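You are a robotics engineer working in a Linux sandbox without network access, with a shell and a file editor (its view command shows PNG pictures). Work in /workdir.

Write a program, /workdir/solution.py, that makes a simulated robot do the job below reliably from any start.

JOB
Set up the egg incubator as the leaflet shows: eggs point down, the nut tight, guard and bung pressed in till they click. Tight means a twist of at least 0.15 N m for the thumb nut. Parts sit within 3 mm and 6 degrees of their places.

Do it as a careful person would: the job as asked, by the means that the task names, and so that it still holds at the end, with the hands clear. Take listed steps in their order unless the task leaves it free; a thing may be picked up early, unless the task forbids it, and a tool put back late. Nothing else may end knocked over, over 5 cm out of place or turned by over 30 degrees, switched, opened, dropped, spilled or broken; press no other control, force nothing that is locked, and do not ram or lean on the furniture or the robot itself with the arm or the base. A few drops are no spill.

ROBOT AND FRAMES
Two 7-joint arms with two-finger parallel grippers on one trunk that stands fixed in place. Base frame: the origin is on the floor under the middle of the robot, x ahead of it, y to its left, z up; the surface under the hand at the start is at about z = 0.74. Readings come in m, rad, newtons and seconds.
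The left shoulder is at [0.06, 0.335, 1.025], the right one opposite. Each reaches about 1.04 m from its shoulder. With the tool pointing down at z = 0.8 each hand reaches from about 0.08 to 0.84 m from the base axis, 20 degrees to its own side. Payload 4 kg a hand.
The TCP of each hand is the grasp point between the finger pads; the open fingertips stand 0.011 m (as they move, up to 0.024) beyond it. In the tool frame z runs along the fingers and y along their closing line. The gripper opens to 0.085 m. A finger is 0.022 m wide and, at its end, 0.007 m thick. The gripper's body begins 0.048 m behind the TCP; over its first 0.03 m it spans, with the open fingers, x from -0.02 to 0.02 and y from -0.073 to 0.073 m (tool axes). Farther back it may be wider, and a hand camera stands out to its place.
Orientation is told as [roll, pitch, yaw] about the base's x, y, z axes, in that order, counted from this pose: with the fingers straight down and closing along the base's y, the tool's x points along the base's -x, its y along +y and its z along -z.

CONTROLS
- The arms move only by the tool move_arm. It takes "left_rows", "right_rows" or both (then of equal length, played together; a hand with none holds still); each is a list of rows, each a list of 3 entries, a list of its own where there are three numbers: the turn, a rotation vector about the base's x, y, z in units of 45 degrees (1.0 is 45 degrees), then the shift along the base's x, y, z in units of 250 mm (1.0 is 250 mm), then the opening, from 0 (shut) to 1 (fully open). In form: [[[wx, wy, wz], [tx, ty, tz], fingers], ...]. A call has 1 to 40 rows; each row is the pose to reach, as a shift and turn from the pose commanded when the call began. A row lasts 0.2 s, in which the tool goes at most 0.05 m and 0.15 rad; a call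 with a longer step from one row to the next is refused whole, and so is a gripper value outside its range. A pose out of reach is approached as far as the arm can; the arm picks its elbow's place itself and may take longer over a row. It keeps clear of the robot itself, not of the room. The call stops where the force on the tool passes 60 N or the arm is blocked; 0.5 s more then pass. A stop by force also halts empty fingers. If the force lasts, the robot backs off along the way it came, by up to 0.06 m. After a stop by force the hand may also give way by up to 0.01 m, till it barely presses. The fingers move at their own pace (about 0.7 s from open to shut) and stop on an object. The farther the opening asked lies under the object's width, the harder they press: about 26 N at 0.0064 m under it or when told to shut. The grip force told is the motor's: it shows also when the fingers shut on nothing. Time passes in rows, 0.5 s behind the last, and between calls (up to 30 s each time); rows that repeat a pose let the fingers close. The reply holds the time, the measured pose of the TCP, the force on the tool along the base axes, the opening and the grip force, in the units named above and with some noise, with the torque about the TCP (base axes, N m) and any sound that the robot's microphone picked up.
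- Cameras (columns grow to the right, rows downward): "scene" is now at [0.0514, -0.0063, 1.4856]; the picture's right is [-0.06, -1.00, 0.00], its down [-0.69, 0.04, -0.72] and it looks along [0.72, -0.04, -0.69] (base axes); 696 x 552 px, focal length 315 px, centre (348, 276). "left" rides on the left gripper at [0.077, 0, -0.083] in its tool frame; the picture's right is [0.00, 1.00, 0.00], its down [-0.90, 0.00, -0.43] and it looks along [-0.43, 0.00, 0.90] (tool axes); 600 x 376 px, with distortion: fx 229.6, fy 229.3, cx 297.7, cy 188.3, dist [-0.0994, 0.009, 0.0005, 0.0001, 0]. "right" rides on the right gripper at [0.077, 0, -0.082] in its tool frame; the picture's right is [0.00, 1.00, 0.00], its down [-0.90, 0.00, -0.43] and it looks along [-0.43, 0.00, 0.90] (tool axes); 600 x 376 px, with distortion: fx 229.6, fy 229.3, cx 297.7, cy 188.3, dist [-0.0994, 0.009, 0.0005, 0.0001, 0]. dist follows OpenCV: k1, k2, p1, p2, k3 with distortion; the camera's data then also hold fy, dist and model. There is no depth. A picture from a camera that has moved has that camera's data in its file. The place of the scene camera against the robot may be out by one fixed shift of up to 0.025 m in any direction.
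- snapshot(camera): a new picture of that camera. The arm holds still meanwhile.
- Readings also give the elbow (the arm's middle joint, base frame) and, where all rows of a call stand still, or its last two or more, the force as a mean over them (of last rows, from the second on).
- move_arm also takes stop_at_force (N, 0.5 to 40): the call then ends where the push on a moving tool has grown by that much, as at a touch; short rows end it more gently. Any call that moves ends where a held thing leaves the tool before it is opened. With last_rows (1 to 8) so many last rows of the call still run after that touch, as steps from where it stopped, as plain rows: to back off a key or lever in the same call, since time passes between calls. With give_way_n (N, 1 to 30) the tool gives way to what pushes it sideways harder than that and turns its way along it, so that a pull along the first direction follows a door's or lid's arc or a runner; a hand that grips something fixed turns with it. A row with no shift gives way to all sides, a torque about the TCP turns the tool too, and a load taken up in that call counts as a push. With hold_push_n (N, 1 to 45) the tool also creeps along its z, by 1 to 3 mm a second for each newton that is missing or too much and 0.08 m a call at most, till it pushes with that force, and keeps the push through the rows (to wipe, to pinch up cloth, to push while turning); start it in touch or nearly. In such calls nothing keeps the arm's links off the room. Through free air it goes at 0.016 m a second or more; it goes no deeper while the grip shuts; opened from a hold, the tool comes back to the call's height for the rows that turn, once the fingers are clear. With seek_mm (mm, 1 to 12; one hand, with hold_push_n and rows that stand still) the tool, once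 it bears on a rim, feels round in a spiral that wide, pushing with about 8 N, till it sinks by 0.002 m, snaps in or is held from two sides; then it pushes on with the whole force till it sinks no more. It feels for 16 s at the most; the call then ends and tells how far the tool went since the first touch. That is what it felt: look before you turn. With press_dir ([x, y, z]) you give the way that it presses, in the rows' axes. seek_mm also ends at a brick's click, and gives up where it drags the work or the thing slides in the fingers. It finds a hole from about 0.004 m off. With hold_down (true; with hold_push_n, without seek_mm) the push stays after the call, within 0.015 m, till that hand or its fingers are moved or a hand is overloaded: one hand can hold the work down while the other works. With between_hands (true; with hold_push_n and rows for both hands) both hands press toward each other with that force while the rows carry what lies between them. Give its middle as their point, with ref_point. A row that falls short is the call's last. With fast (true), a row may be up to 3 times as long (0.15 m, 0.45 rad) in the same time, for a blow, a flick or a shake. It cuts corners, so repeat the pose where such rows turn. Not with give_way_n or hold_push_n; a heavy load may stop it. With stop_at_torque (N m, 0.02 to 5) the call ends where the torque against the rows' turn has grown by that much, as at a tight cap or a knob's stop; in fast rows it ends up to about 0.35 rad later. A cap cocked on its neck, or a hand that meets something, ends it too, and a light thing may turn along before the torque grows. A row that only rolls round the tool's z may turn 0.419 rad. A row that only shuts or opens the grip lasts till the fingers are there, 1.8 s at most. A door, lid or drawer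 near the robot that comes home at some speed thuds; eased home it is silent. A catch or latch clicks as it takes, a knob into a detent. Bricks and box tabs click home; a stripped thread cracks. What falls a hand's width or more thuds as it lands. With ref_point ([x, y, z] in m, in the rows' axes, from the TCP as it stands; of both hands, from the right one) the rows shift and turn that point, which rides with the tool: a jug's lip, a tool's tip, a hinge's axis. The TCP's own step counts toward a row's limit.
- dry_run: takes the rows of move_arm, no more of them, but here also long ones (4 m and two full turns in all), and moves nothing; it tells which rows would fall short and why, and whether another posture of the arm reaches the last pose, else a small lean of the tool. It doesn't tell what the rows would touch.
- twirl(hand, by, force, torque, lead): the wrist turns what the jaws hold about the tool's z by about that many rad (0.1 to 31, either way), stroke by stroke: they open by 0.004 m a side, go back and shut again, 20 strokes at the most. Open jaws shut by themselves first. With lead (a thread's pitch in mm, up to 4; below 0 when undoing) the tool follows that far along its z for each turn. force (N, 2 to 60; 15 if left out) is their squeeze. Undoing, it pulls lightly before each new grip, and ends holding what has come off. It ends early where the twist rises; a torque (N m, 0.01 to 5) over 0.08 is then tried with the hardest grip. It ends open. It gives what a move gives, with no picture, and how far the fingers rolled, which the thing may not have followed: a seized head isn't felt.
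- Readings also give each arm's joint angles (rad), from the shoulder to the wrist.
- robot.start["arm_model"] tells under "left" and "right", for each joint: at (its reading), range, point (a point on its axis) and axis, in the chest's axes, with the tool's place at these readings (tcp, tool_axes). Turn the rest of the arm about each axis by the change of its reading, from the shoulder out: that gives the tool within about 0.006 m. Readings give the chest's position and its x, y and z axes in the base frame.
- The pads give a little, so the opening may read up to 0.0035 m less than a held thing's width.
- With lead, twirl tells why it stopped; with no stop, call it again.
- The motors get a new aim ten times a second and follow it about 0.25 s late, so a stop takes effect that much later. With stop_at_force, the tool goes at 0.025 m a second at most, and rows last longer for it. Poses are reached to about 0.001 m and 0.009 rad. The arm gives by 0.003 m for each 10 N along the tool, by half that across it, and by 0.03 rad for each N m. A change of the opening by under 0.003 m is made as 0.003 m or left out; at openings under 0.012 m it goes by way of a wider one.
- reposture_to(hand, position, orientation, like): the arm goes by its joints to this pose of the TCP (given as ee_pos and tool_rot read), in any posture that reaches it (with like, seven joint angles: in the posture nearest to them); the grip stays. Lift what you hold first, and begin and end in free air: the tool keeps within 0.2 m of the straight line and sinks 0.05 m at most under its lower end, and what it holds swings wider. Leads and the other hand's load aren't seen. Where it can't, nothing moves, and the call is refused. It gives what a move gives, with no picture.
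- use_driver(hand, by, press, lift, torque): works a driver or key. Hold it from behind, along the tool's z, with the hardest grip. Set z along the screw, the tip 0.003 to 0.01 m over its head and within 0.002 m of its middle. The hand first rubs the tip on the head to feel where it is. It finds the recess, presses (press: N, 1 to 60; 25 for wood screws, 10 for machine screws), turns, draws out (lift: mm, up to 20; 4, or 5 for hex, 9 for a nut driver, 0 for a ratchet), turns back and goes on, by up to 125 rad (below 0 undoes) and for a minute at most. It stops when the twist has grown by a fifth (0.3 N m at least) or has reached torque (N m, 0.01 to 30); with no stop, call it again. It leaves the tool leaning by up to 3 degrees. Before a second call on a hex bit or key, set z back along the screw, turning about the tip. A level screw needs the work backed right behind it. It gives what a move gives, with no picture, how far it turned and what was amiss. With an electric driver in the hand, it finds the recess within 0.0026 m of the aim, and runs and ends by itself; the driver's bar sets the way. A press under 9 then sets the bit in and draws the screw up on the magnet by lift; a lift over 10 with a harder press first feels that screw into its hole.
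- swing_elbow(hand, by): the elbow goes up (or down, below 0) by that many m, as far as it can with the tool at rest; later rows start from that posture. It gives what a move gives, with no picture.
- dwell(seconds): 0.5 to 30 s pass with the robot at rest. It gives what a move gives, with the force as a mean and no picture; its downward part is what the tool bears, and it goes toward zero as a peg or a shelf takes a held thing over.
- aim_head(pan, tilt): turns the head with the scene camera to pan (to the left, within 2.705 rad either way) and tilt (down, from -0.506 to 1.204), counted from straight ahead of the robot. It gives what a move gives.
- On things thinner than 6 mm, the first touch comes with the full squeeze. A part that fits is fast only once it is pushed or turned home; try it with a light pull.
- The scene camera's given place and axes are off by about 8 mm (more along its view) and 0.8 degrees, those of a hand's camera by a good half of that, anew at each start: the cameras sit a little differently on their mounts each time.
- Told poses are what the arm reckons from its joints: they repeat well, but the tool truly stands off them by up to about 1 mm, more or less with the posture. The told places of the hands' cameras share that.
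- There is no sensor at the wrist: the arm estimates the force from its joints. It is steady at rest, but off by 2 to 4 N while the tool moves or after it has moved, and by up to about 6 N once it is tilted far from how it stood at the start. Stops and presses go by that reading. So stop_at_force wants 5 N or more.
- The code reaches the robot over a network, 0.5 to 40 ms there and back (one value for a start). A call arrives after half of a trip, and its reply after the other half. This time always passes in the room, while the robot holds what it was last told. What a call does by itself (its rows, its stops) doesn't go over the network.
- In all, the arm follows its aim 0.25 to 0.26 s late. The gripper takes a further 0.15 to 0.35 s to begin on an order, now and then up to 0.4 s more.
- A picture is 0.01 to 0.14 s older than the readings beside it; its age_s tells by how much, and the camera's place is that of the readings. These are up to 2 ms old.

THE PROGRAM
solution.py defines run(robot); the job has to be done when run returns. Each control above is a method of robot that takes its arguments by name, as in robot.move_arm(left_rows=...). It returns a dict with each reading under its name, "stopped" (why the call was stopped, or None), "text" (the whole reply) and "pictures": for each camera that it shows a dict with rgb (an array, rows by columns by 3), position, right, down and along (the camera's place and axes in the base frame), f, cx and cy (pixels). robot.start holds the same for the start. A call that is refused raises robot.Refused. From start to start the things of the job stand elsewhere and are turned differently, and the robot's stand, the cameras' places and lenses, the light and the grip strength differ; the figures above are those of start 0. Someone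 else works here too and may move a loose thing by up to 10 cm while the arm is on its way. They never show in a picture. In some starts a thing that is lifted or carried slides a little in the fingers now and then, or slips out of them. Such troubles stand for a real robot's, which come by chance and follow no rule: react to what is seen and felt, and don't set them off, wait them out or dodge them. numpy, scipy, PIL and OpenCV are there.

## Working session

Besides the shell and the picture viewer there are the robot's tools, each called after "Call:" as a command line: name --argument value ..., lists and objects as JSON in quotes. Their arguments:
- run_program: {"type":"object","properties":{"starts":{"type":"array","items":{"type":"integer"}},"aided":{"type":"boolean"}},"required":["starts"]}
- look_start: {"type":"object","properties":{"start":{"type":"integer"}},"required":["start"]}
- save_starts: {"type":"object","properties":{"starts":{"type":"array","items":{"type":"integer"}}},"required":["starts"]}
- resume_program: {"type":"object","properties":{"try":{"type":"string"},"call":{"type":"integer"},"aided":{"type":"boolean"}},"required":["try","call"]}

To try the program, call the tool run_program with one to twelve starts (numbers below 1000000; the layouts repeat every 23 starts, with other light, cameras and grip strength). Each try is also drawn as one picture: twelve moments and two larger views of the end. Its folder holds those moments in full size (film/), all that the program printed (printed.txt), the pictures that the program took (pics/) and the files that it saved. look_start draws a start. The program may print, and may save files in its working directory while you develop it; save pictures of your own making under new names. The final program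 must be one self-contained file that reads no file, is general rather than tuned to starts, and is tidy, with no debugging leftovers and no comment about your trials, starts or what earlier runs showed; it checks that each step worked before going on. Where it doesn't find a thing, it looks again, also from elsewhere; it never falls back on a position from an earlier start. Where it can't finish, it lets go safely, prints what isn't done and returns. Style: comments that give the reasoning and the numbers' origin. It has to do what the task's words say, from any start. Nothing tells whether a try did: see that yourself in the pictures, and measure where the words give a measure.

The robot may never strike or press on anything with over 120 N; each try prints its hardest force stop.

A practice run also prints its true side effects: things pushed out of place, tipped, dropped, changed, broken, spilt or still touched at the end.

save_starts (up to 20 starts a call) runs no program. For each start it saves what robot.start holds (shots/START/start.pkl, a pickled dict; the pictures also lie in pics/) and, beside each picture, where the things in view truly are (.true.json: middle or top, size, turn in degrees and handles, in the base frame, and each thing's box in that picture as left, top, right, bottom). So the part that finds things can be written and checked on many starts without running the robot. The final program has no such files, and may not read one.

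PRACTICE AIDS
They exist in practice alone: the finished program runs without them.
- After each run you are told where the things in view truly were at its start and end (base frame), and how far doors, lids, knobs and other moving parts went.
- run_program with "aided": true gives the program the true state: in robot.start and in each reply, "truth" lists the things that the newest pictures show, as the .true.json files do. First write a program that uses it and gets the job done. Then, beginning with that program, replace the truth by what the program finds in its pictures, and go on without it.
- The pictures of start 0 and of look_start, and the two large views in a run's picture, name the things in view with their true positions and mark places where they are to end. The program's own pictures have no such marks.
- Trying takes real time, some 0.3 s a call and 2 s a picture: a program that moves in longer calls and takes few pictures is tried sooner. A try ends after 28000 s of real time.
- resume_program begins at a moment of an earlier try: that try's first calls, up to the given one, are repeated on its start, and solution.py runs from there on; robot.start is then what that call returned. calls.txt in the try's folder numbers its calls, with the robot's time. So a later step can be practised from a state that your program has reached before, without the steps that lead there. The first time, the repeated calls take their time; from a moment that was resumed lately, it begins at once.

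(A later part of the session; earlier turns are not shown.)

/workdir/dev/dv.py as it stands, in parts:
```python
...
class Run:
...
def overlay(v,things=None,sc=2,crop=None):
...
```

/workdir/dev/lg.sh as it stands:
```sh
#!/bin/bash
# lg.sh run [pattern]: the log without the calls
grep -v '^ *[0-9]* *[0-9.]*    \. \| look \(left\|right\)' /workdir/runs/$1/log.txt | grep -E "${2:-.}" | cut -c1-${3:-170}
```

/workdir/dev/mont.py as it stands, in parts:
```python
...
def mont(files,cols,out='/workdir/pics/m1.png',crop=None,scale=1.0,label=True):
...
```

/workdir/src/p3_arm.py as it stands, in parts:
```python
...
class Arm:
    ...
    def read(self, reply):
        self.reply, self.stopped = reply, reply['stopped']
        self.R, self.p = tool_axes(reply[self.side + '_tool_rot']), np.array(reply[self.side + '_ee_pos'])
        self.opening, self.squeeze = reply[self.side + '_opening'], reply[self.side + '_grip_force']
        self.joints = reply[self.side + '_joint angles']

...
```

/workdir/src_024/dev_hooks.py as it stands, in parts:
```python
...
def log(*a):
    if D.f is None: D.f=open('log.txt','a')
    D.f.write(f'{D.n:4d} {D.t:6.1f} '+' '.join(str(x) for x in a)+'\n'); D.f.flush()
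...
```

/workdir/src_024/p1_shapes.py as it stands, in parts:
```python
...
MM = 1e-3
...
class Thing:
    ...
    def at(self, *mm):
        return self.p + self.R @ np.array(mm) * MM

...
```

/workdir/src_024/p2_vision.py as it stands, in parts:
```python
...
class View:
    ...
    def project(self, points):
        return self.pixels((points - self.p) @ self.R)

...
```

View /workdir/runs/027_start114/film.png

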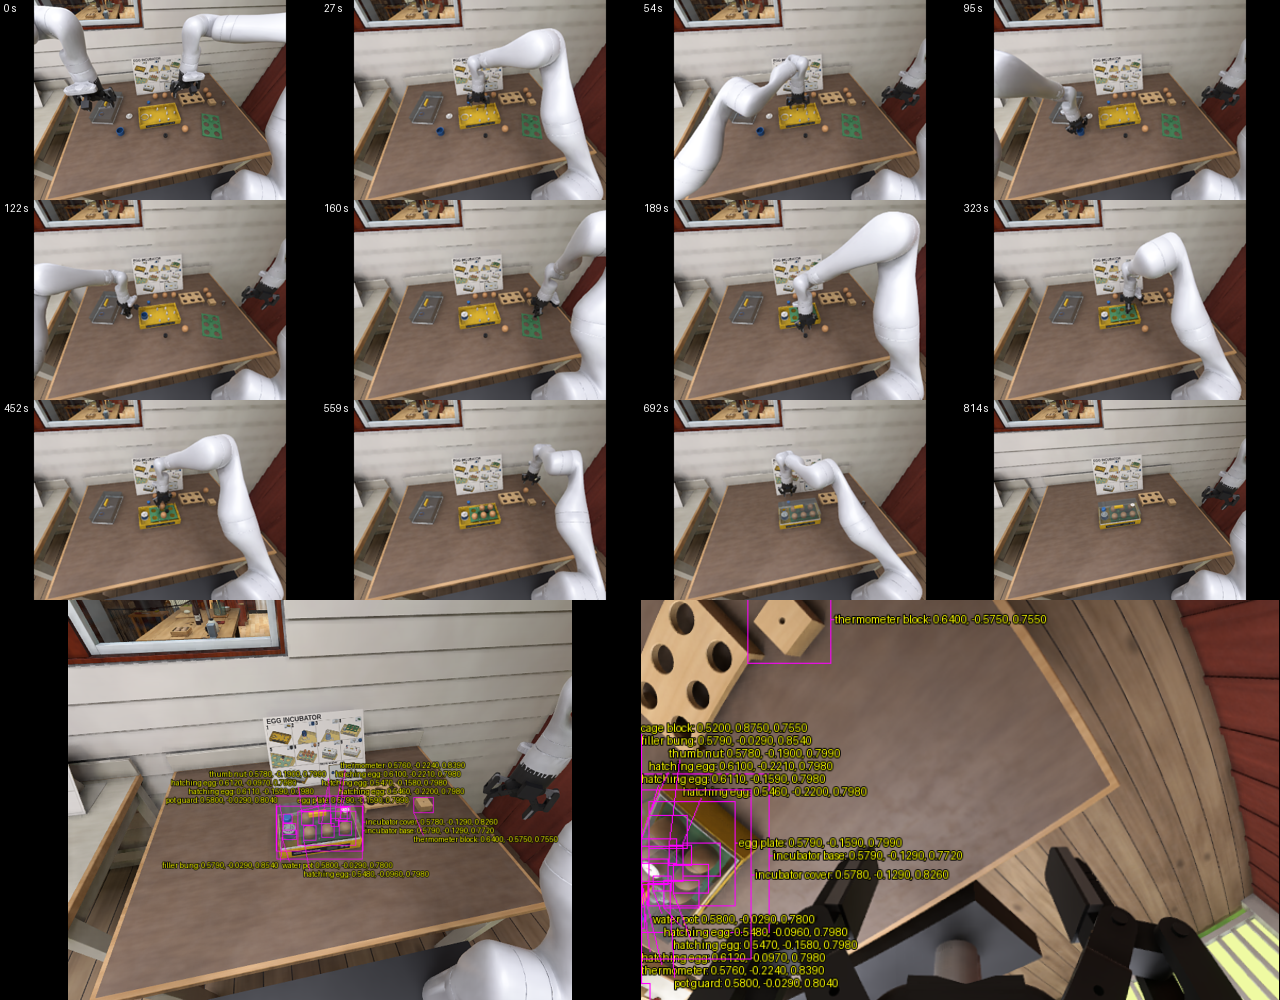

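Call:
run_program --starts '[118,119,120,121,122,123]'

```text
start 118: the program ran to its end; ended at 789 s after 364 calls; force stops 0; side effects: none; picture: runs/028_start118/film.png
truly, at the start (base frame, m): incubator base middle [0.541, -0.104, 0.772], turned 3.0 degrees; water pot middle [0.698, 0.128, 0.758], turned 96.0 degrees; egg plate middle [0.525, -0.375, 0.757], turned -81.0 degrees; hatching egg middle [0.773, -0.325, 0.78], turned -93.0 degrees; hatching egg middle [0.829, -0.228, 0.768], turned -157.0 degrees; hatching egg middle [0.814, -0.464, 0.768], turned 164.0 degrees; hatching egg middle [0.788, -0.538, 0.768], turned 74.0 degrees; hatching egg middle [0.591, -0.537, 0.768], turned 175.0 degrees; hatching egg middle [0.757, -0.235, 0.768], turned 48.0 degrees; incubator cover middle [0.722, 0.295, 0.784], turned -155.0 degrees; thermometer middle [0.633, -0.607, 0.755], turned 22.0 degrees; pot guard middle [0.471, 0.05, 0.752], turned 36.0 degrees; thumb nut middle [0.556, 0.07, 0.751], turned 116.0 degrees; filler bung middle [0.699, 0.037, 0.75], turned -134.0 degrees; egg stand middle [0.737, -0.385, 0.755], turned -93.0 degrees; thermometer block middle [0.69, -0.525, 0.755], turned -90.0 degrees
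truly, at the end (base frame, m): incubator base middle [0.541, -0.103, 0.772], turned 3.0 degrees; water pot middle [0.441, -0.108, 0.78], turned -171.0 degrees; egg plate middle [0.571, -0.101, 0.799], turned 3.0 degrees; hatching egg middle [0.507, -0.072, 0.798], turned -90.0 degrees; hatching egg middle [0.635, -0.13, 0.798], turned -34.0 degrees; hatching egg middle [0.511, -0.136, 0.798], turned -163.0 degrees; hatching egg middle [0.631, -0.066, 0.798], turned 108.0 degrees; hatching egg middle [0.573, -0.133, 0.798], turned 13.0 degrees; hatching egg middle [0.569, -0.069, 0.798], turned 5.0 degrees; incubator cover middle [0.541, -0.104, 0.826], turned 3.0 degrees; thermometer middle [0.637, -0.099, 0.839], turned -27.0 degrees; pot guard middle [0.441, -0.108, 0.804], turned 84.0 degrees; thumb nut middle [0.602, -0.1, 0.799], turned -25.0 degrees; filler bung middle [0.441, -0.108, 0.854], turned 168.0 degrees; thermometer block middle [0.69, -0.525, 0.755], turned -90.0 degrees
Setback: the nut is not between the fingers.
done sim 784 cpu 48 real 880

start 119: the program ran to its end; ended at 816 s after 393 calls; force stops 0; side effects: none; picture: runs/028_start119/film.png
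truly, at the start (base frame, m): incubator base middle [0.585, -0.054, 0.772], turned -91.0 degrees; water pot middle [0.418, 0.023, 0.758], turned -34.0 degrees; egg plate middle [0.561, -0.329, 0.757], turned -86.0 degrees; hatching egg middle [0.809, -0.315, 0.768], turned 69.0 degrees; hatching egg middle [0.439, -0.203, 0.768], turned -23.0 degrees; hatching egg middle [0.743, -0.119, 0.768], turned -31.0 degrees; hatching egg middle [0.67, -0.544, 0.768], turned -38.0 degrees; hatching egg middle [0.545, -0.483, 0.768], turned 66.0 degrees; hatching egg middle [0.793, -0.466, 0.768], turned 22.0 degrees; incubator cover middle [0.519, 0.331, 0.784], turned 102.0 degrees; thermometer middle [0.504, -0.564, 0.755], turned 100.0 degrees; pot guard middle [0.379, -0.064, 0.752], turned -51.0 degrees; thumb nut middle [0.454, -0.08, 0.751], turned -174.0 degrees; filler bung middle [0.761, 0.109, 0.75], turned 172.0 degrees; egg stand middle [0.71, -0.325, 0.755], turned -90.0 degrees; thermometer block middle [0.64, -0.475, 0.755], turned -90.0 degrees
truly, at the end (base frame, m): incubator base middle [0.585, -0.054, 0.772], turned -91.0 degrees; water pot middle [0.586, 0.046, 0.78], turned 100.0 degrees; egg plate middle [0.585, -0.084, 0.799], turned -90.0 degrees; hatching egg middle [0.618, -0.022, 0.798], turned 159.0 degrees; hatching egg middle [0.554, -0.022, 0.798], turned -123.0 degrees; hatching egg middle [0.617, -0.146, 0.798], turned -106.0 degrees; hatching egg middle [0.617, -0.084, 0.798], turned 66.0 degrees; hatching egg middle [0.553, -0.084, 0.798], turned 171.0 degrees; hatching egg middle [0.553, -0.146, 0.798], turned 97.0 degrees; incubator cover middle [0.585, -0.054, 0.826], turned -91.0 degrees; thermometer middle [0.583, -0.149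, 0.839], turned -165.0 degrees; pot guard middle [0.586, 0.046, 0.804], turned 84.0 degrees; thumb nut middle [0.584, -0.115, 0.799], turned -71.0 degrees; filler bung middle [0.586, 0.046, 0.854], turned 80.0 degrees; thermometer block middle [0.64, -0.475, 0.755], turned -90.0 degrees; cage block middle [0.52, 0.975, 0.755], turned -90.0 degrees
Setback: the egg is not where it was.
done sim 812 cpu 63 real 901

start 120: the program ran to its end; ended at 911 s after 433 calls; force stops 0; side effects: none; picture: runs/028_start120/film.png
truly, at the start (base frame, m): incubator base middle [0.585, 0.05, 0.772], turned -90.0 degrees; water pot middle [0.397, 0.227, 0.758], turned 77.0 degrees; egg plate middle [0.419, -0.299, 0.757], turned -82.0 degrees; hatching egg middle [0.789, -0.335, 0.768], turned -101.0 degrees; hatching egg middle [0.745, -0.232, 0.78], turned -91.0 degrees; hatching egg middle [0.632, -0.273, 0.768], turned -76.0 degrees; hatching egg middle [0.731, -0.059, 0.768], turned 45.0 degrees; hatching egg middle [0.436, -0.108, 0.768], turned -145.0 degrees; hatching egg middle [0.63, -0.135, 0.768], turned 159.0 degrees; incubator cover middle [0.565, 0.45, 0.784], turned 34.0 degrees; thermometer middle [0.828, -0.264, 0.755], turned -77.0 degrees; pot guard middle [0.61, 0.259, 0.752], turned -176.0 degrees; thumb nut middle [0.459, 0.128, 0.751], turned -121.0 degrees; filler bung middle [0.773, 0.169, 0.75], turned -161.0 degrees; egg stand middle [0.713, -0.232, 0.755], turned -91.0 degrees; thermometer block middle [0.64, -0.375, 0.755], turned -90.0 degrees
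truly, at the end (base frame, m): incubator base middle [0.585, 0.05, 0.772], turned -90.0 degrees; water pot middle [0.585, 0.15, 0.78], turned -13.0 degrees; egg plate middle [0.585, 0.02, 0.799], turned -90.0 degrees; hatching egg middle [0.617, -0.042, 0.798], turned 48.0 degrees; hatching egg middle [0.617, 0.082, 0.798], turned 15.0 degrees; hatching egg middle [0.617, 0.02, 0.798], turned -60.0 degrees; hatching egg middle [0.553, 0.082, 0.798], turned 115.0 degrees; hatching egg middle [0.553, 0.02, 0.798], turned -25.0 degrees; hatching egg middle [0.553, -0.042, 0.798], turned -96.0 degrees; incubator cover middle [0.585, 0.05, 0.826], turned -90.0 degrees; thermometer middle [0.585, -0.046, 0.839], turned -165.0 degrees; pot guard middle [0.585, 0.15, 0.804], turned -179.0 degrees; thumb nut middle [0.585, -0.011, 0.799], turned 161.0 degrees; filler bung middle [0.584, 0.15, 0.854], turned -59.0 degrees; thermometer block middle [0.64, -0.375, 0.755], turned -90.0 degrees
Setback: the bung slipped out of the fingers.
Setback: the bung slipped out of the fingers.
Setback: the bung is not where it was.
done sim 906 cpu 69 real 966

start 121: the program ran to its end; ended at 741 s after 342 calls; force stops 0; side effects: none; picture: runs/028_start121/film.png
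truly, at the start (base frame, m): incubator base middle [0.54, 0.008, 0.772], turned -89.0 degrees; water pot middle [0.354, 0.115, 0.758], turned 156.0 degrees; egg plate middle [0.387, -0.279, 0.757], turned 171.0 degrees; hatching egg middle [0.752, 0.021, 0.768], turned 51.0 degrees; hatching egg middle [0.546, -0.443, 0.768], turned 19.0 degrees; hatching egg middle [0.641, -0.486, 0.768], turned 94.0 degrees; hatching egg middle [0.727, -0.152, 0.768], turned 85.0 degrees; hatching egg middle [0.82, -0.351, 0.768], turned 131.0 degrees; hatching egg middle [0.731, -0.056, 0.768], turned 123.0 degrees; incubator cover middle [0.532, 0.401, 0.784], turned -57.0 degrees; thermometer middle [0.599, -0.292, 0.755], turned -168.0 degrees; pot guard middle [0.683, 0.15, 0.752], turned -101.0 degrees; thumb nut middle [0.669, 0.212, 0.751], turned 170.0 degrees; filler bung middle [0.726, 0.247, 0.75], turned -42.0 degrees
truly, at the end (base frame, m): incubator base middle [0.54, 0.008, 0.772], turned -89.0 degrees; water pot middle [0.538, 0.107, 0.78], turned -82.0 degrees; egg plate middle [0.542, -0.022, 0.799], turned -89.0 degrees; hatching egg middle [0.572, 0.041, 0.798], turned -37.0 degrees; hatching egg middle [0.51, -0.023, 0.798], turned 124.0 degrees; hatching egg middle [0.574, -0.021, 0.798], turned -156.0 degrees; hatching egg middle [0.511, -0.085, 0.798], turned -124.0 degrees; hatching egg middle [0.575, -0.083, 0.798], turned -93.0 degrees; hatching egg middle [0.508, 0.039, 0.798], turned -177.0 degrees; incubator cover middle [0.54, 0.008, 0.826], turned -89.0 degrees; thermometer middle [0.542, -0.087, 0.839], turned -148.0 degrees; pot guard middle [0.538, 0.107, 0.804], turned -145.0 degrees; thumb nut middle [0.542, -0.053, 0.799], turned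 -32.0 degrees; filler bung middle [0.538, 0.108, 0.854], turned 79.0 degrees; thermometer block middle [0.64, -0.425, 0.755], turned -90.0 degrees
done sim 736 cpu 51 real 811

start 122: the program ran to its end; ended at 1120 s after 500 calls; force stops 0; side effects: none; picture: runs/028_start122/film.png
truly, at the start (base frame, m): incubator base middle [0.585, -0.1, 0.772], turned -90.0 degrees; water pot middle [0.42, 0.15, 0.758], turned 19.0 degrees; egg plate middle [0.403, -0.117, 0.757], turned 93.0 degrees; hatching egg middle [0.822, -0.396, 0.768], turned 30.0 degrees; hatching egg middle [0.761, -0.202, 0.768], turned 42.0 degrees; hatching egg middle [0.553, -0.419, 0.768], turned -143.0 degrees; hatching egg middle [0.767, -0.034, 0.768], turned 31.0 degrees; hatching egg middle [0.757, -0.482, 0.768], turned 31.0 degrees; hatching egg middle [0.563, -0.286, 0.768], turned -48.0 degrees; incubator cover middle [0.634, 0.345, 0.784], turned -11.0 degrees; thermometer middle [0.509, -0.529, 0.755], turned -170.0 degrees; pot guard middle [0.662, 0.148, 0.752], turned -122.0 degrees; thumb nut middle [0.578, 0.079, 0.751], turned -109.0 degrees; filler bung middle [0.735, -0.104, 0.75], turned 9.0 degrees; egg stand middle [0.697, -0.362, 0.755], turned -95.0 degrees
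truly, at the end (base frame, m): incubator base middle [0.585, -0.101, 0.772], turned -90.0 degrees; water pot middle [0.585, -0.001, 0.78], turned 119.0 degrees; egg plate middle [0.585, -0.131, 0.799], turned -90.0 degrees; hatching egg middle [0.553, -0.193, 0.798], turned -180.0 degrees; hatching egg middle [0.553, -0.069, 0.798], turned 117.0 degrees; hatching egg middle [0.553, -0.131, 0.798], turned -53.0 degrees; hatching egg middle [0.617, -0.069, 0.798], turned 91.0 degrees; hatching egg middle [0.617, -0.193, 0.798], turned 15.0 degrees; hatching egg middle [0.617, -0.131, 0.798], turned 57.0 degrees; incubator cover middle [0.585, -0.101, 0.826], turned -90.0 degrees; thermometer middle [0.585, -0.196, 0.839], turned 150.0 degrees; pot guard middle [0.585, -0.001, 0.804], turned 73.0 degrees; thumb nut middle [0.584, -0.162, 0.799], turned 50.0 degrees; filler bung middle [0.584, -0.001, 0.854], turned 130.0 degrees; thermometer block middle [0.64, -0.525, 0.755], turned -90.0 degrees; queen cage middle [0.52, 0.925, 0.772], turned -90.0 degrees
Setback: the pot is not where it was.
Setback: the egg slipped out of the fingers.
Setback: the thermometer slipped out of the fingers.
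done sim 1116 cpu 122 real 1235

start 123: the program ran to its end; ended at 835 s after 383 calls; force stops 0; side effects: none; picture: runs/028_start123/film.png
truly, at the start (base frame, m): incubator base middle [0.478, -0.119, 0.772], turned -178.0 degrees; water pot middle [0.705, -0.029, 0.758], turned 35.0 degrees; egg plate middle [0.397, -0.396, 0.757], turned 132.0 degrees; hatching egg middle [0.711, -0.638, 0.76], turned 152.0 degrees; hatching egg middle [0.718, -0.133, 0.768], turned -50.0 degrees; hatching egg middle [0.645, -0.645, 0.768], turned 152.0 degrees; hatching egg middle [0.765, -0.567, 0.759], turned -147.0 degrees; hatching egg middle [0.676, -0.261, 0.768], turned 64.0 degrees; hatching egg middle [0.826, -0.48, 0.768], turned -70.0 degrees; incubator cover middle [0.654, 0.259, 0.784], turned -35.0 degrees; thermometer middle [0.601, -0.283, 0.755], turned 35.0 degrees; pot guard middle [0.742, 0.043, 0.752], turned 90.0 degrees; thumb nut middle [0.575, 0.029, 0.751], turned -116.0 degrees; filler bung middle [0.783, -0.267, 0.75], turned 39.0 degrees; thermometer block middle [0.64, -0.575, 0.755], turned -90.0 degrees; egg stand middle [0.71, -0.425, 0.755], turned -90.0 degrees
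truly, at the end (base frame, m): incubator base middle [0.478, -0.119, 0.772], turned -178.0 degrees; water pot middle [0.577, -0.115, 0.78], turned -7.0 degrees; egg plate middle [0.448, -0.12, 0.799], turned -177.0 degrees; hatching egg middle [0.447, -0.088, 0.798], turned -178.0 degrees; hatching egg middle [0.388, -0.155, 0.798], turned -137.0 degrees; hatching egg middle [0.385, -0.091, 0.798], turned -146.0 degrees; hatching egg middle [0.45, -0.152, 0.798], turned 78.0 degrees; hatching egg middle [0.509, -0.086, 0.798], turned 162.0 degrees; hatching egg middle [0.512, -0.15, 0.798], turned 52.0 degrees; incubator cover middle [0.477, -0.119, 0.826], turned -177.0 degrees; thermometer middle [0.382, -0.124, 0.839], turned -145.0 degrees; pot guard middle [0.577, -0.115, 0.804], turned 63.0 degrees; thumb nut middle [0.417, -0.122, 0.799], turned -85.0 degrees; filler bung middle [0.577, -0.115, 0.854], turned 152.0 degrees; thermometer block middle [0.64, -0.575, 0.755], turned -90.0 degrees; cage block middle [0.52, 0.875, 0.755], turned -90.0 degrees
done sim 831 cpu 60 real 961
```

```bash
cd /workdir && cat > dev/sum.sh <<'E'
#!/bin/bash
# sum.sh runglob
for d in /workdir/runs/$1; do echo "== $(basename $d): torque $(grep -c 'torque asked' $d/log.txt) sounds: $(grep -o "heard: [a-z ,]*" $d/log.txt | sort | uniq -c | tr -s ' \n' ' ') presses $(grep -c "force': 30" $d/log.txt)"; done
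E
chmod +x dev/sum.sh; dev/sum.sh '028*'; ./dev/lg.sh 028_start120 . | awk '/STEP 12/,/STEP 13/' | grep -v "   thing" | cut -c1-150; ./dev/lg.sh 028_start122 'PRINT|PLAN|STEP|CLOSER|DRAWN' 140
```

```text
== 028_start118: torque 1 sounds:  2 heard: snap  presses 2
== 028_start119: torque 1 sounds:  2 heard: snap  presses 2
== 028_start120: torque 1 sounds:  2 heard: snap 2 heard: thud  presses 2
== 028_start121: torque 1 sounds:  2 heard: snap  presses 2
== 028_start122: torque 1 sounds:  2 heard: snap  presses 2
== 028_start123: torque 1 sounds:  2 heard: snap  presses 2
 290  647.6 STEP 12 the bung cpu 50 real 718
 290  647.6 PLAN bung (772.0,168.1,740.0) left cost 1.3 w 27 room 12 Seat (584.1,149.9,844.0) t0 0.6s
 292  652.0 refit [292] bung:0.82(772.4,168.3,740.0) t0.0 moved (0.4,0.2,0.0)
 296  656.6 refit [296] bung:0.80(772.9,168.2,740.4) t1.1 moved (0.3,-0.0,0.4)
 296  656.6 refit [292, 296] bung:0.83(772.6,168.3,740.3) t0.0 moved (0.2,0.0,0.3)
 299  661.6 PRINT Setback: the bung slipped out of the fingers.
 305  670.5 refit [303, 305] cover:0.79(585.2,50.0,782.0) t0.0 moved (0.7,0.1,0.0)
 309  679.0 CLOSER bung:0.72(756.9,430.1,753.3) t90.0 -> bung:0.76(751.9,410.0,753.3) t90.0
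 309  679.0 PLAN bung (751.9,410.0,753.3) left cost 10.4 w 27 room 12 Thing (620.0,290.0,753.3) t90 1.8s
 311  683.9 refit [311] bung:0.78(751.8,409.8,753.3) t90.0 moved (-0.0,-0.2,0.0)
 315  688.6 refit [315] bung:0.70(751.7,409.3,752.9) t89.7 moved (-0.3,-0.4,-0.3)
 315  688.6 refit [311, 315] bung:0.74(751.8,409.5,753.3) t90.0 moved (-0.2,-0.2,-0.0)
 319  694.6 load bung:0.00(620.0,290.1,823.1) t89.8 px 0.50 slip (0.0,-0.2,0.2) (0.0,0.3,0.0) illus (-0.1,-0.0,-0.0) (-0.0,0.2,-0.0) 
 323  703.5 PLAN bung (620.0,290.0,753.3) left cost 6.3 w 27 room 12 Seat (584.5,149.9,844.0) t0 0.5s
 325  707.2 refit [325] bung:0.89(617.1,289.7,753.3) t90.0 moved (-2.8,-0.3,0.0)
 329  711.9 refit [329] bung:0.87(616.9,291.3,753.5) t90.0 moved (-0.0,1.6,0.2)
 329  711.9 refit [325, 329] bung:0.89(617.0,290.0,753.4) t90.0 moved (0.0,0.3,0.1)
 332  717.6 PRINT Setback: the bung slipped out of the fingers.
 339  730.4 refit [337, 339] cover:0.81(584.7,49.5,782.0) t0.0 moved (-0.5,-0.4,0.0)
 343  741.3 CLOSER bung:0.69(579.4,227.0,760.0) t180.0 -> bung:0.66(579.3,227.4,760.0) t180.0
 343  741.3 PLAN bung (579.3,227.4,760.0) left cost 17.4 w 27 room 12 Thing (420.0,270.0,753.3) t90 2.0s
 345  749.0 refit [345] bung:0.64(579.4,226.9,760.0) t180.0 moved (0.0,-0.5,0.0)
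 349  753.7 refit [349] bung:0.68(579.3,227.1,760.7) t179.0 moved (0.1,0.2,0.7)
 349  753.7 refit [345, 349] bung:0.66(579.4,227.1,760.5) t180.0 moved (0.0,0.2,0.5)
 353  761.8 load bung:0.00(420.5,270.2,822.5) t89.9 px 0.62 slip (-0.2,-0.2,0.3) (0.0,3.1,-0.0) illus (-0.0,-0.1,0.3) (-0.0,-1.2,0.0) 
 357  771.0 PLAN bung (420.0,270.0,753.3) left cost 6.4 w 27 room 12 Seat (584.1,149.5,844.0) t0 0.5s
 360  779.2 refit [360] bung:0.90(422.1,268.8,753.3) t90.0 moved (2.3,-1.2,0.0)
 364  783.8 refit [364] bung:0.90(422.2,270.8,754.2) t90.4 moved (-0.1,1.9,0.8)
 364  783.8 refit [360, 364] bung:0.92(422.1,270.0,754.0) t90.0 moved (-0.1,1.2,0.7)
 370  797.9 load bung:0.00(584.0,149.7,914.2) t0.2 px 0.22 slip (-0.1,-0.0,-0.3) (-0.0,1.1,-0.0) illus (0.1,-0.0,-0.2) (0.0,-0.6,-0.0) 
 370  797.9 refit [370] cover:0.82(584.6,49.5,782.1) t0.0 moved (-0.1,-0.0,0.1)
 372  800.8 load bung:0.00(584.2,149.7,866.5) t0.2 px 0.26 slip (-0.1,0.0,-0.4) (0.0,1.1,0.0) illus (0.1,-0.0,-0.2) (0.0,-0.6,-0.0) 
 372  800.8 refit [370, 372] cover:0.79(584.8,49.5,781.9) t0.0 moved (0.1,0.0,-0.2)
 376  805.3 lower bung True before (0.2,-0.3,11.3) (0.2,-0.0,-0.1) after (0.3,0.3,5.9) F (0.4,-1.5,4.7) 
 380  808.2 refit [378, 380] cover:0.74(584.8,48.7,781.7) t0.0 moved (0.0,-0.8,-0.2)
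 380  808.2 inspect bung:0.74(585.1,153.5,858.5) t0.3 off seat (0.7,4.7,14.8) dyaw 0.1
 380  808.2 PLAN bung (585.1,153.5,858.5) left cost 0.8 w 27 room 12 Seat (584.3,148.7,843.7) t0 0.9s
 382  812.4 refit [382] LOST bung:0.74(585.1,153.5,858.5) t0.3 rate 0.42 moved 
 382  812.4 PRINT Setback: the bung is not where it was.
 387  818.9 refit [385, 387] cover:0.78(584.5,49.4,781.7) t0.0 moved (-0.3,0.7,0.0)
 389  822.0 refit [389] bung:0.78(584.3,150.6,850.7) t1.3 moved (-0.1,0.1,0.0)
 394  833.7 STEP 13 the thermometer cpu 65 real 902
   0    0.0 STEP 0 finding the parts cpu 0 real 0
  39   79.3 CLOSER thermometer:0.72(513.2,-551.1,754.5) t90.0 -> thermometer:0.67(513.0,-551.0,754.5) t90.0
  39   79.3 STEP 1 the pot cpu 19 real 77
  39   79.3 PLAN pot (419.9,149.6,740.0) left cost 1.4 w 46 room 12 Seat (584.6,0.2,762.0) t0 0.6s
  43   90.1 PRINT Setback: the pot is not where it was.
  48   97.0 PLAN pot (359.6,148.6,740.0) left cost 1.3 w 46 room 12 Seat (584.9,-0.2,762.0) t0 0.6s
  69  123.7 STEP 2 the guard cpu 22 real 114
  69  123.7 PLAN guard (661.0,148.1,740.0) left cost 1.0 w 16 room 12 Seat (585.3,0.4,791.9) t0 0.2s
  98  171.3 STEP 3 the egg plate cpu 23 real 153
  98  171.3 PLAN plate (403.0,-117.4,740.0) right cost 1.0 w 16 room 12 Seat (585.1,-129.4,782.1) t0 0.3s
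 121  207.9 STEP 4 the thumb nut cpu 26 real 193
 121  207.9 PLAN nut (577.6,78.2,740.0) right cost 0.6 w 26 room 12 Seat (585.2,-160.9,787.9) t0 0.8s
 154  434.8 STEP 5 egg 1 cpu 29 real 531
 154  434.8 PLAN egg (553.2,-419.0,740.0) right cost 2.4 w 43 room 12 Seat (553.5,-130.3,770.2) t0 1.4s
 174  463.2 STEP 6 egg 2 cpu 32 real 563
 174  463.2 PLAN egg (563.1,-285.6,740.0) right cost 2.3 w 43 room 12 Seat (617.1,-131.4,770.6) t0 1.0s
 194  492.9 STEP 7 egg 3 cpu 35 real 598
 194  492.9 PLAN egg (761.0,-201.6,740.0) right cost 4.8 w 43 room 12 Seat (553.9,-69.0,770.7) t0 1.5s
 214  521.2 STEP 8 egg 4 cpu 37 real 631
 214  521.2 PLAN egg (757.2,-481.8,740.0) right cost 5.1 w 43 room 12 Seat (616.0,-192.5,771.2) t0 0.9s
 234  550.3 STEP 9 egg 5 cpu 40 real 668
 234  550.3 PLAN egg (821.6,-396.7,740.0) right cost 6.5 w 43 room 12 Seat (553.0,-193.5,771.0) t0 0.6s
 242  563.2 PRINT Setback: the egg slipped out of the fingers.
 252  582.5 CLOSER egg:0.92(825.7,-388.9,754.8) t79.0 -> egg:0.91(826.1,-388.9,754.8) t79.0
 252  582.5 PLAN egg (826.1,-388.9,754.8) right cost 17.7 w 43 room 12 Thing (439.2,-359.2,754.8) t79 1.8s
 266  613.9 PLAN egg (439.2,-359.2,754.8) right cost 11.5 w 43 room 12 Seat (553.0,-193.5,771.0) t0 0.7s
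 290  651.2 STEP 10 egg 6 cpu 50 real 771
 290  651.2 PLAN egg (767.2,-34.2,740.0) right cost 7.8 w 43 room 12 Seat (617.1,-69.6,771.0) t0 0.4s
 310  678.4 STEP 11 the cover cpu 51 real 801
 310  678.4 PLAN cover (633.6,344.7,740.0) left cost 0.6 w 12 room 12 Seat (584.4,-101.0,782.1) t0 0.0s
 331  709.7 STEP 12 the bung cpu 53 real 838
 331  709.7 PLAN bung (735.2,-103.9,740.0) right cost 3.3 w 27 room 12 Seat (583.9,-0.1,844.0) t0 0.7s
 359  759.0 STEP 13 the thermometer cpu 55 real 897
 359  759.0 PLAN thermometer (513.0,-551.0,754.5) left cost 10.2 w 30 room 12 Seat (584.4,-195.5,816.6) t0 0.3s
 378  798.9 PRINT Setback: the thermometer slipped out of the fingers.
 390  827.8 CLOSER thermometer:0.50(710.3,116.8,741.1) t68.0 -> None
 395  843.6 CLOSER thermometer:0.48(413.0,-55.6,741.1) t68.0 -> None
 399  853.1 CLOSER thermometer:0.37(481.7,-5.0,754.5) t90.0 -> None
 407  878.1 CLOSER thermometer:0.50(710.4,116.8,741.1) t68.0 -> None
 411  887.0 CLOSER thermometer:0.37(481.7,-5.0,754.5) t90.0 -> None
 420  913.8 CLOSER thermometer:0.47(608.9,-51.5,808.9) t180.0 -> None
 424  926.4 CLOSER thermometer:0.47(601.2,-205.8,808.9) t180.0 -> None
 433  953.4 CLOSER thermometer:0.42(643.5,-287.4,771.1) t68.0 -> None
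 437  967.1 CLOSER thermometer:0.40(627.2,-523.7,816.7) t180.0 -> None
 441  974.9 CLOSER thermometer:0.38(644.9,-334.5,771.1) t68.0 -> None
 454 1014.9 CLOSER thermometer:0.47(657.9,-172.6,851.0) t68.0 -> None
 458 1027.8 CLOSER thermometer:0.43(591.0,-99.7,864.4) t90.0 -> thermometer:0.73(563.8,-230.7,864.4) t90.0
 458 1027.8 PLAN thermometer (563.8,-230.7,864.4) right cost 12.4 w 30 room 12 Thing (331.9,-148.1,754.5) t90 1.6s
 472 1054.5 PLAN thermometer (331.9,-148.1,754.5) left cost 7.3 w 30 room 12 Seat (584.9,-196.0,816.9) t0 0.3s
 499 1116.0 PRINT done sim 1116 cpu 122 real 1235
```

```bash
cd /workdir && python3 dev/zoom.py 028_start120 bung 45 4 3 372 378 380 382 385 389 && cp pics/m1.png pics/m2.png && grep "look " runs/028_start122/log.txt | awk '$1>=376 && $1<=460 {printf "%s ",$1}'; cat dev/zoom.py
```

```text
exec(open('dev/dv.py').read().split("if __name__")[0])
# zoom.py run kind half scale cols n...   (crop round the true place of the kind; raw and overlay of the nearest known thing)
r=Run(sys.argv[1]); kind=sys.argv[2]; h=int(sys.argv[3]); sc=float(sys.argv[4]); ims=[]
for n in sys.argv[6:]:
    v=r(int(n.rstrip('r'))); ts=[t for t in v.things+([v.held] if v.held else []) if t.kind==kind]
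    T=[x for x in v.truth if _NAME.get(x['name'])==kind]
    c=np.array(T[0]['centre']) if len(T)==1 else ts[-1].middle
    u,w=v.project(c).astype(int); u=np.clip(u,h,600-h); w=np.clip(w,h,376-h)
    ims.append(overlay(v,[] if n.endswith('r') else ts,sc,(u-h,w-h,u+h,w+h)))
mont(ims,int(sys.argv[5]))Traceback (most recent call last):
  File "/workdir/dev/zoom.py", line 7, in <module>
    c=np.array(T[0]['centre']) if len(T)==1 else ts[-1].middle
                                                 ~~^^^^
IndexError: list index out of range
```

View /workdir/pics/m2.png

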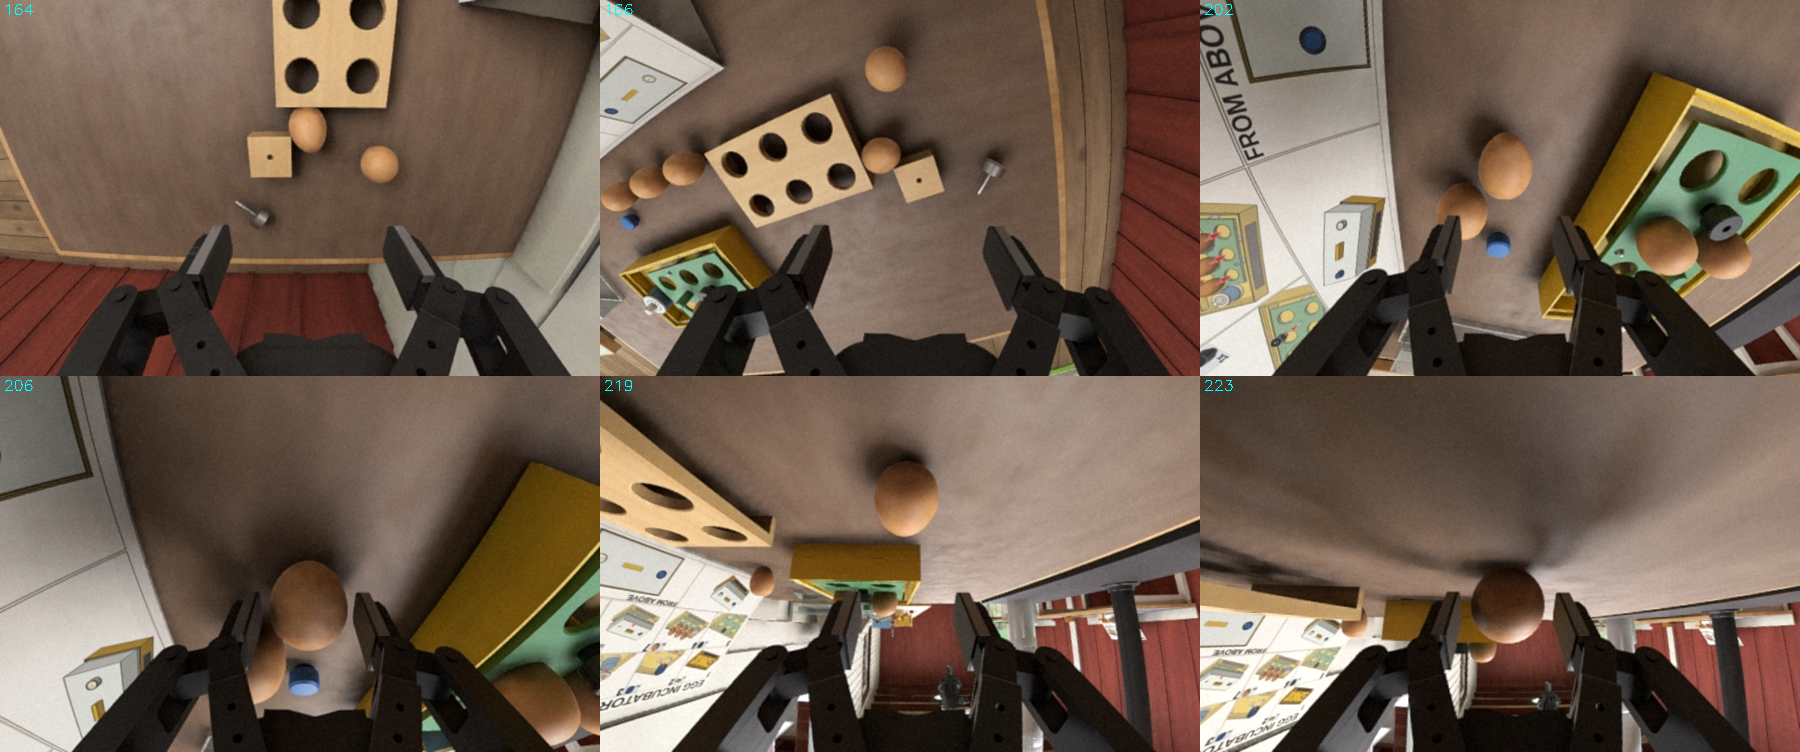

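```bash
cd /workdir && cat > dev/at.py <<'E'
exec(open('/workdir/dev/dv.py').read().split("if __name__")[0])
# at.py run x,y,z(mm) kind half scale cols n...   (crop round a point)
r=Run(sys.argv[1]); c=np.array([float(x) for x in sys.argv[2].split(',')])*MM; kind=sys.argv[3]; h=int(sys.argv[4]); sc=float(sys.argv[5]); ims=[]
for n in sys.argv[7:]:
    v=r(int(n.rstrip('r'))); ts=[t for t in v.things+([v.held] if v.held else []) if t.kind==kind]
    u,w=v.project(c).astype(int); u=np.clip(u,h,600-h); w=np.clip(w,h,376-h)
    ims.append(overlay(v,[] if n.endswith('r') else ts,sc,(u-h,w-h,u+h,w+h)))
mont(ims,int(sys.argv[6]))
E
python3 dev/at.py 028_start120 584,150,862 bung 50 4 3 372 378 380 382 385r 389 && cp pics/m1.png pics/m2.png; L=$(grep " look " runs/028_start122/log.txt | awk '$1>=376 && $1<=460 {printf "%s ",$1}'); echo $L; ./dev/lg.sh 028_start122 . | awk '$1>=370 && $1<=384' | cut -c1-160; grep -n "^ 37[5-9]" runs/028_start122/log.txt | cut -c1-250
```

```text
384 386 388 390 393 395 397 399 402 405 407 409 411 414 416 418 420 422 424 426 428 431 433 435 437 439 441 443 445 448 450 452 454 456 458 460
 371  789.4 load thermometer:0.00(583.9,-195.5,886.9) t0.2 px 1.66 slip (0.0,0.6,-1.2) (0.0,1.4,-0.0) illus (-0.3,0.1,0.5) (0.0,-0.1,0.0) APPLIED thermometer:0.
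 371  789.4 refit [371] cover:0.88(584.3,-100.0,781.8) t0.0 moved (-0.2,0.4,0.2)
 373  791.2 load thermometer:0.00(585.1,-195.1,863.7) t0.2 px 0.17 slip (0.1,0.6,0.1) (-0.0,0.7,0.0) illus (-0.3,0.1,0.5) (0.0,-0.1,0.0) 
 373  791.2 refit [371, 373] cover:0.91(584.3,-99.8,781.9) t0.0 moved (0.0,0.2,0.1)
 377  797.2 lower thermometer False before (-0.0,0.5,36.2) (0.0,0.2,0.0) after (-0.0,0.5,23.2) F (-1.6,-2.9,-0.3) stop
 378  798.9 PRINT Setback: the thermometer slipped out of the fingers.
605: 375  793.4    . move_ l 2  (587.7,-183.1,913.5) (2.1,-38.4,-106.0) F (-0.4,-1.5,-0.8) op 30.0 19.5 q    
606: 376  794.3    . move_ l 2  (587.7,-181.8,909.9) (1.5,-38.5,-105.6) F (-1.0,-2.4,-0.6) op 30.0 18.9 q    
607: 377  797.2    . move_ l 31 {'stop_at_force': 5} (587.7,-181.8,896.9) (1.4,-38.5,-105.6) F (-1.6,-2.9,-0.3) op 22.7 0.0 q   stopped in row 13 (left hand): the held thing left the tool; the commanded pose is now the measured one 
608: 377  797.2 lower thermometer False before (-0.0,0.5,36.2) (0.0,0.2,0.0) after (-0.0,0.5,23.2) F (-1.6,-2.9,-0.3) stop
609: 378  798.9    . move_ l 6 {'stop_at_force': 12} (587.9,-182.2,920.9) (1.5,-38.4,-105.6) F (0.1,-1.5,-1.2) op 22.7 0.2 q    
610: 378  798.9 PRINT Setback: the thermometer slipped out of the fingers.
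611: 379  800.0    . move_ l 1  (587.9,-182.5,921.3) (1.9,-38.4,-105.9) F (-0.7,-2.4,-0.5) op 36.7 0.1 q    
```

View /workdir/pics/m2.png

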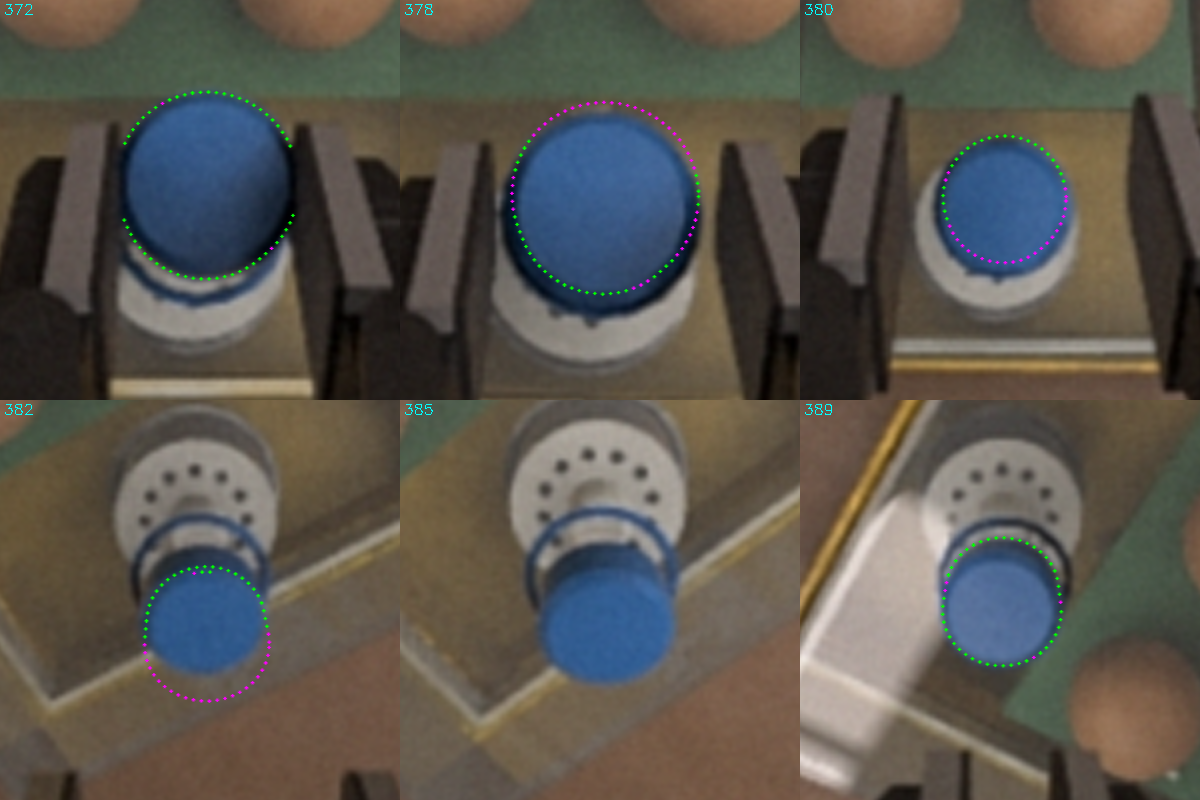

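```bash
cd /workdir && ./dev/lg.sh 028_start122 . | awk '$1>=458 && $1<=466' | grep -v "   thing" | cut -c1-160; python3 dev/at.py 028_start122 580,-195,864 thermometer 110 2 4 384r 386r 388r 448r 450r 452r 454r 458r
```

```text
 458 1027.8 CLOSER thermometer:0.43(591.0,-99.7,864.4) t90.0 -> thermometer:0.73(563.8,-230.7,864.4) t90.0
 458 1027.8 PLAN thermometer (563.8,-230.7,864.4) right cost 12.4 w 30 room 12 Thing (331.9,-148.1,754.5) t90 1.6s
 460 1034.9 refit [460] thermometer:0.72(564.4,-231.5,864.4) t90.0 moved (0.3,-0.6,0.0)
 464 1039.5 refit [464] thermometer:0.73(563.8,-232.5,863.5) t90.0 moved (-1.0,-0.8,-0.9)
 464 1039.5 refit [460, 464] thermometer:0.73(564.3,-232.0,864.0) t90.0 moved (-0.5,-0.2,-0.4)
```

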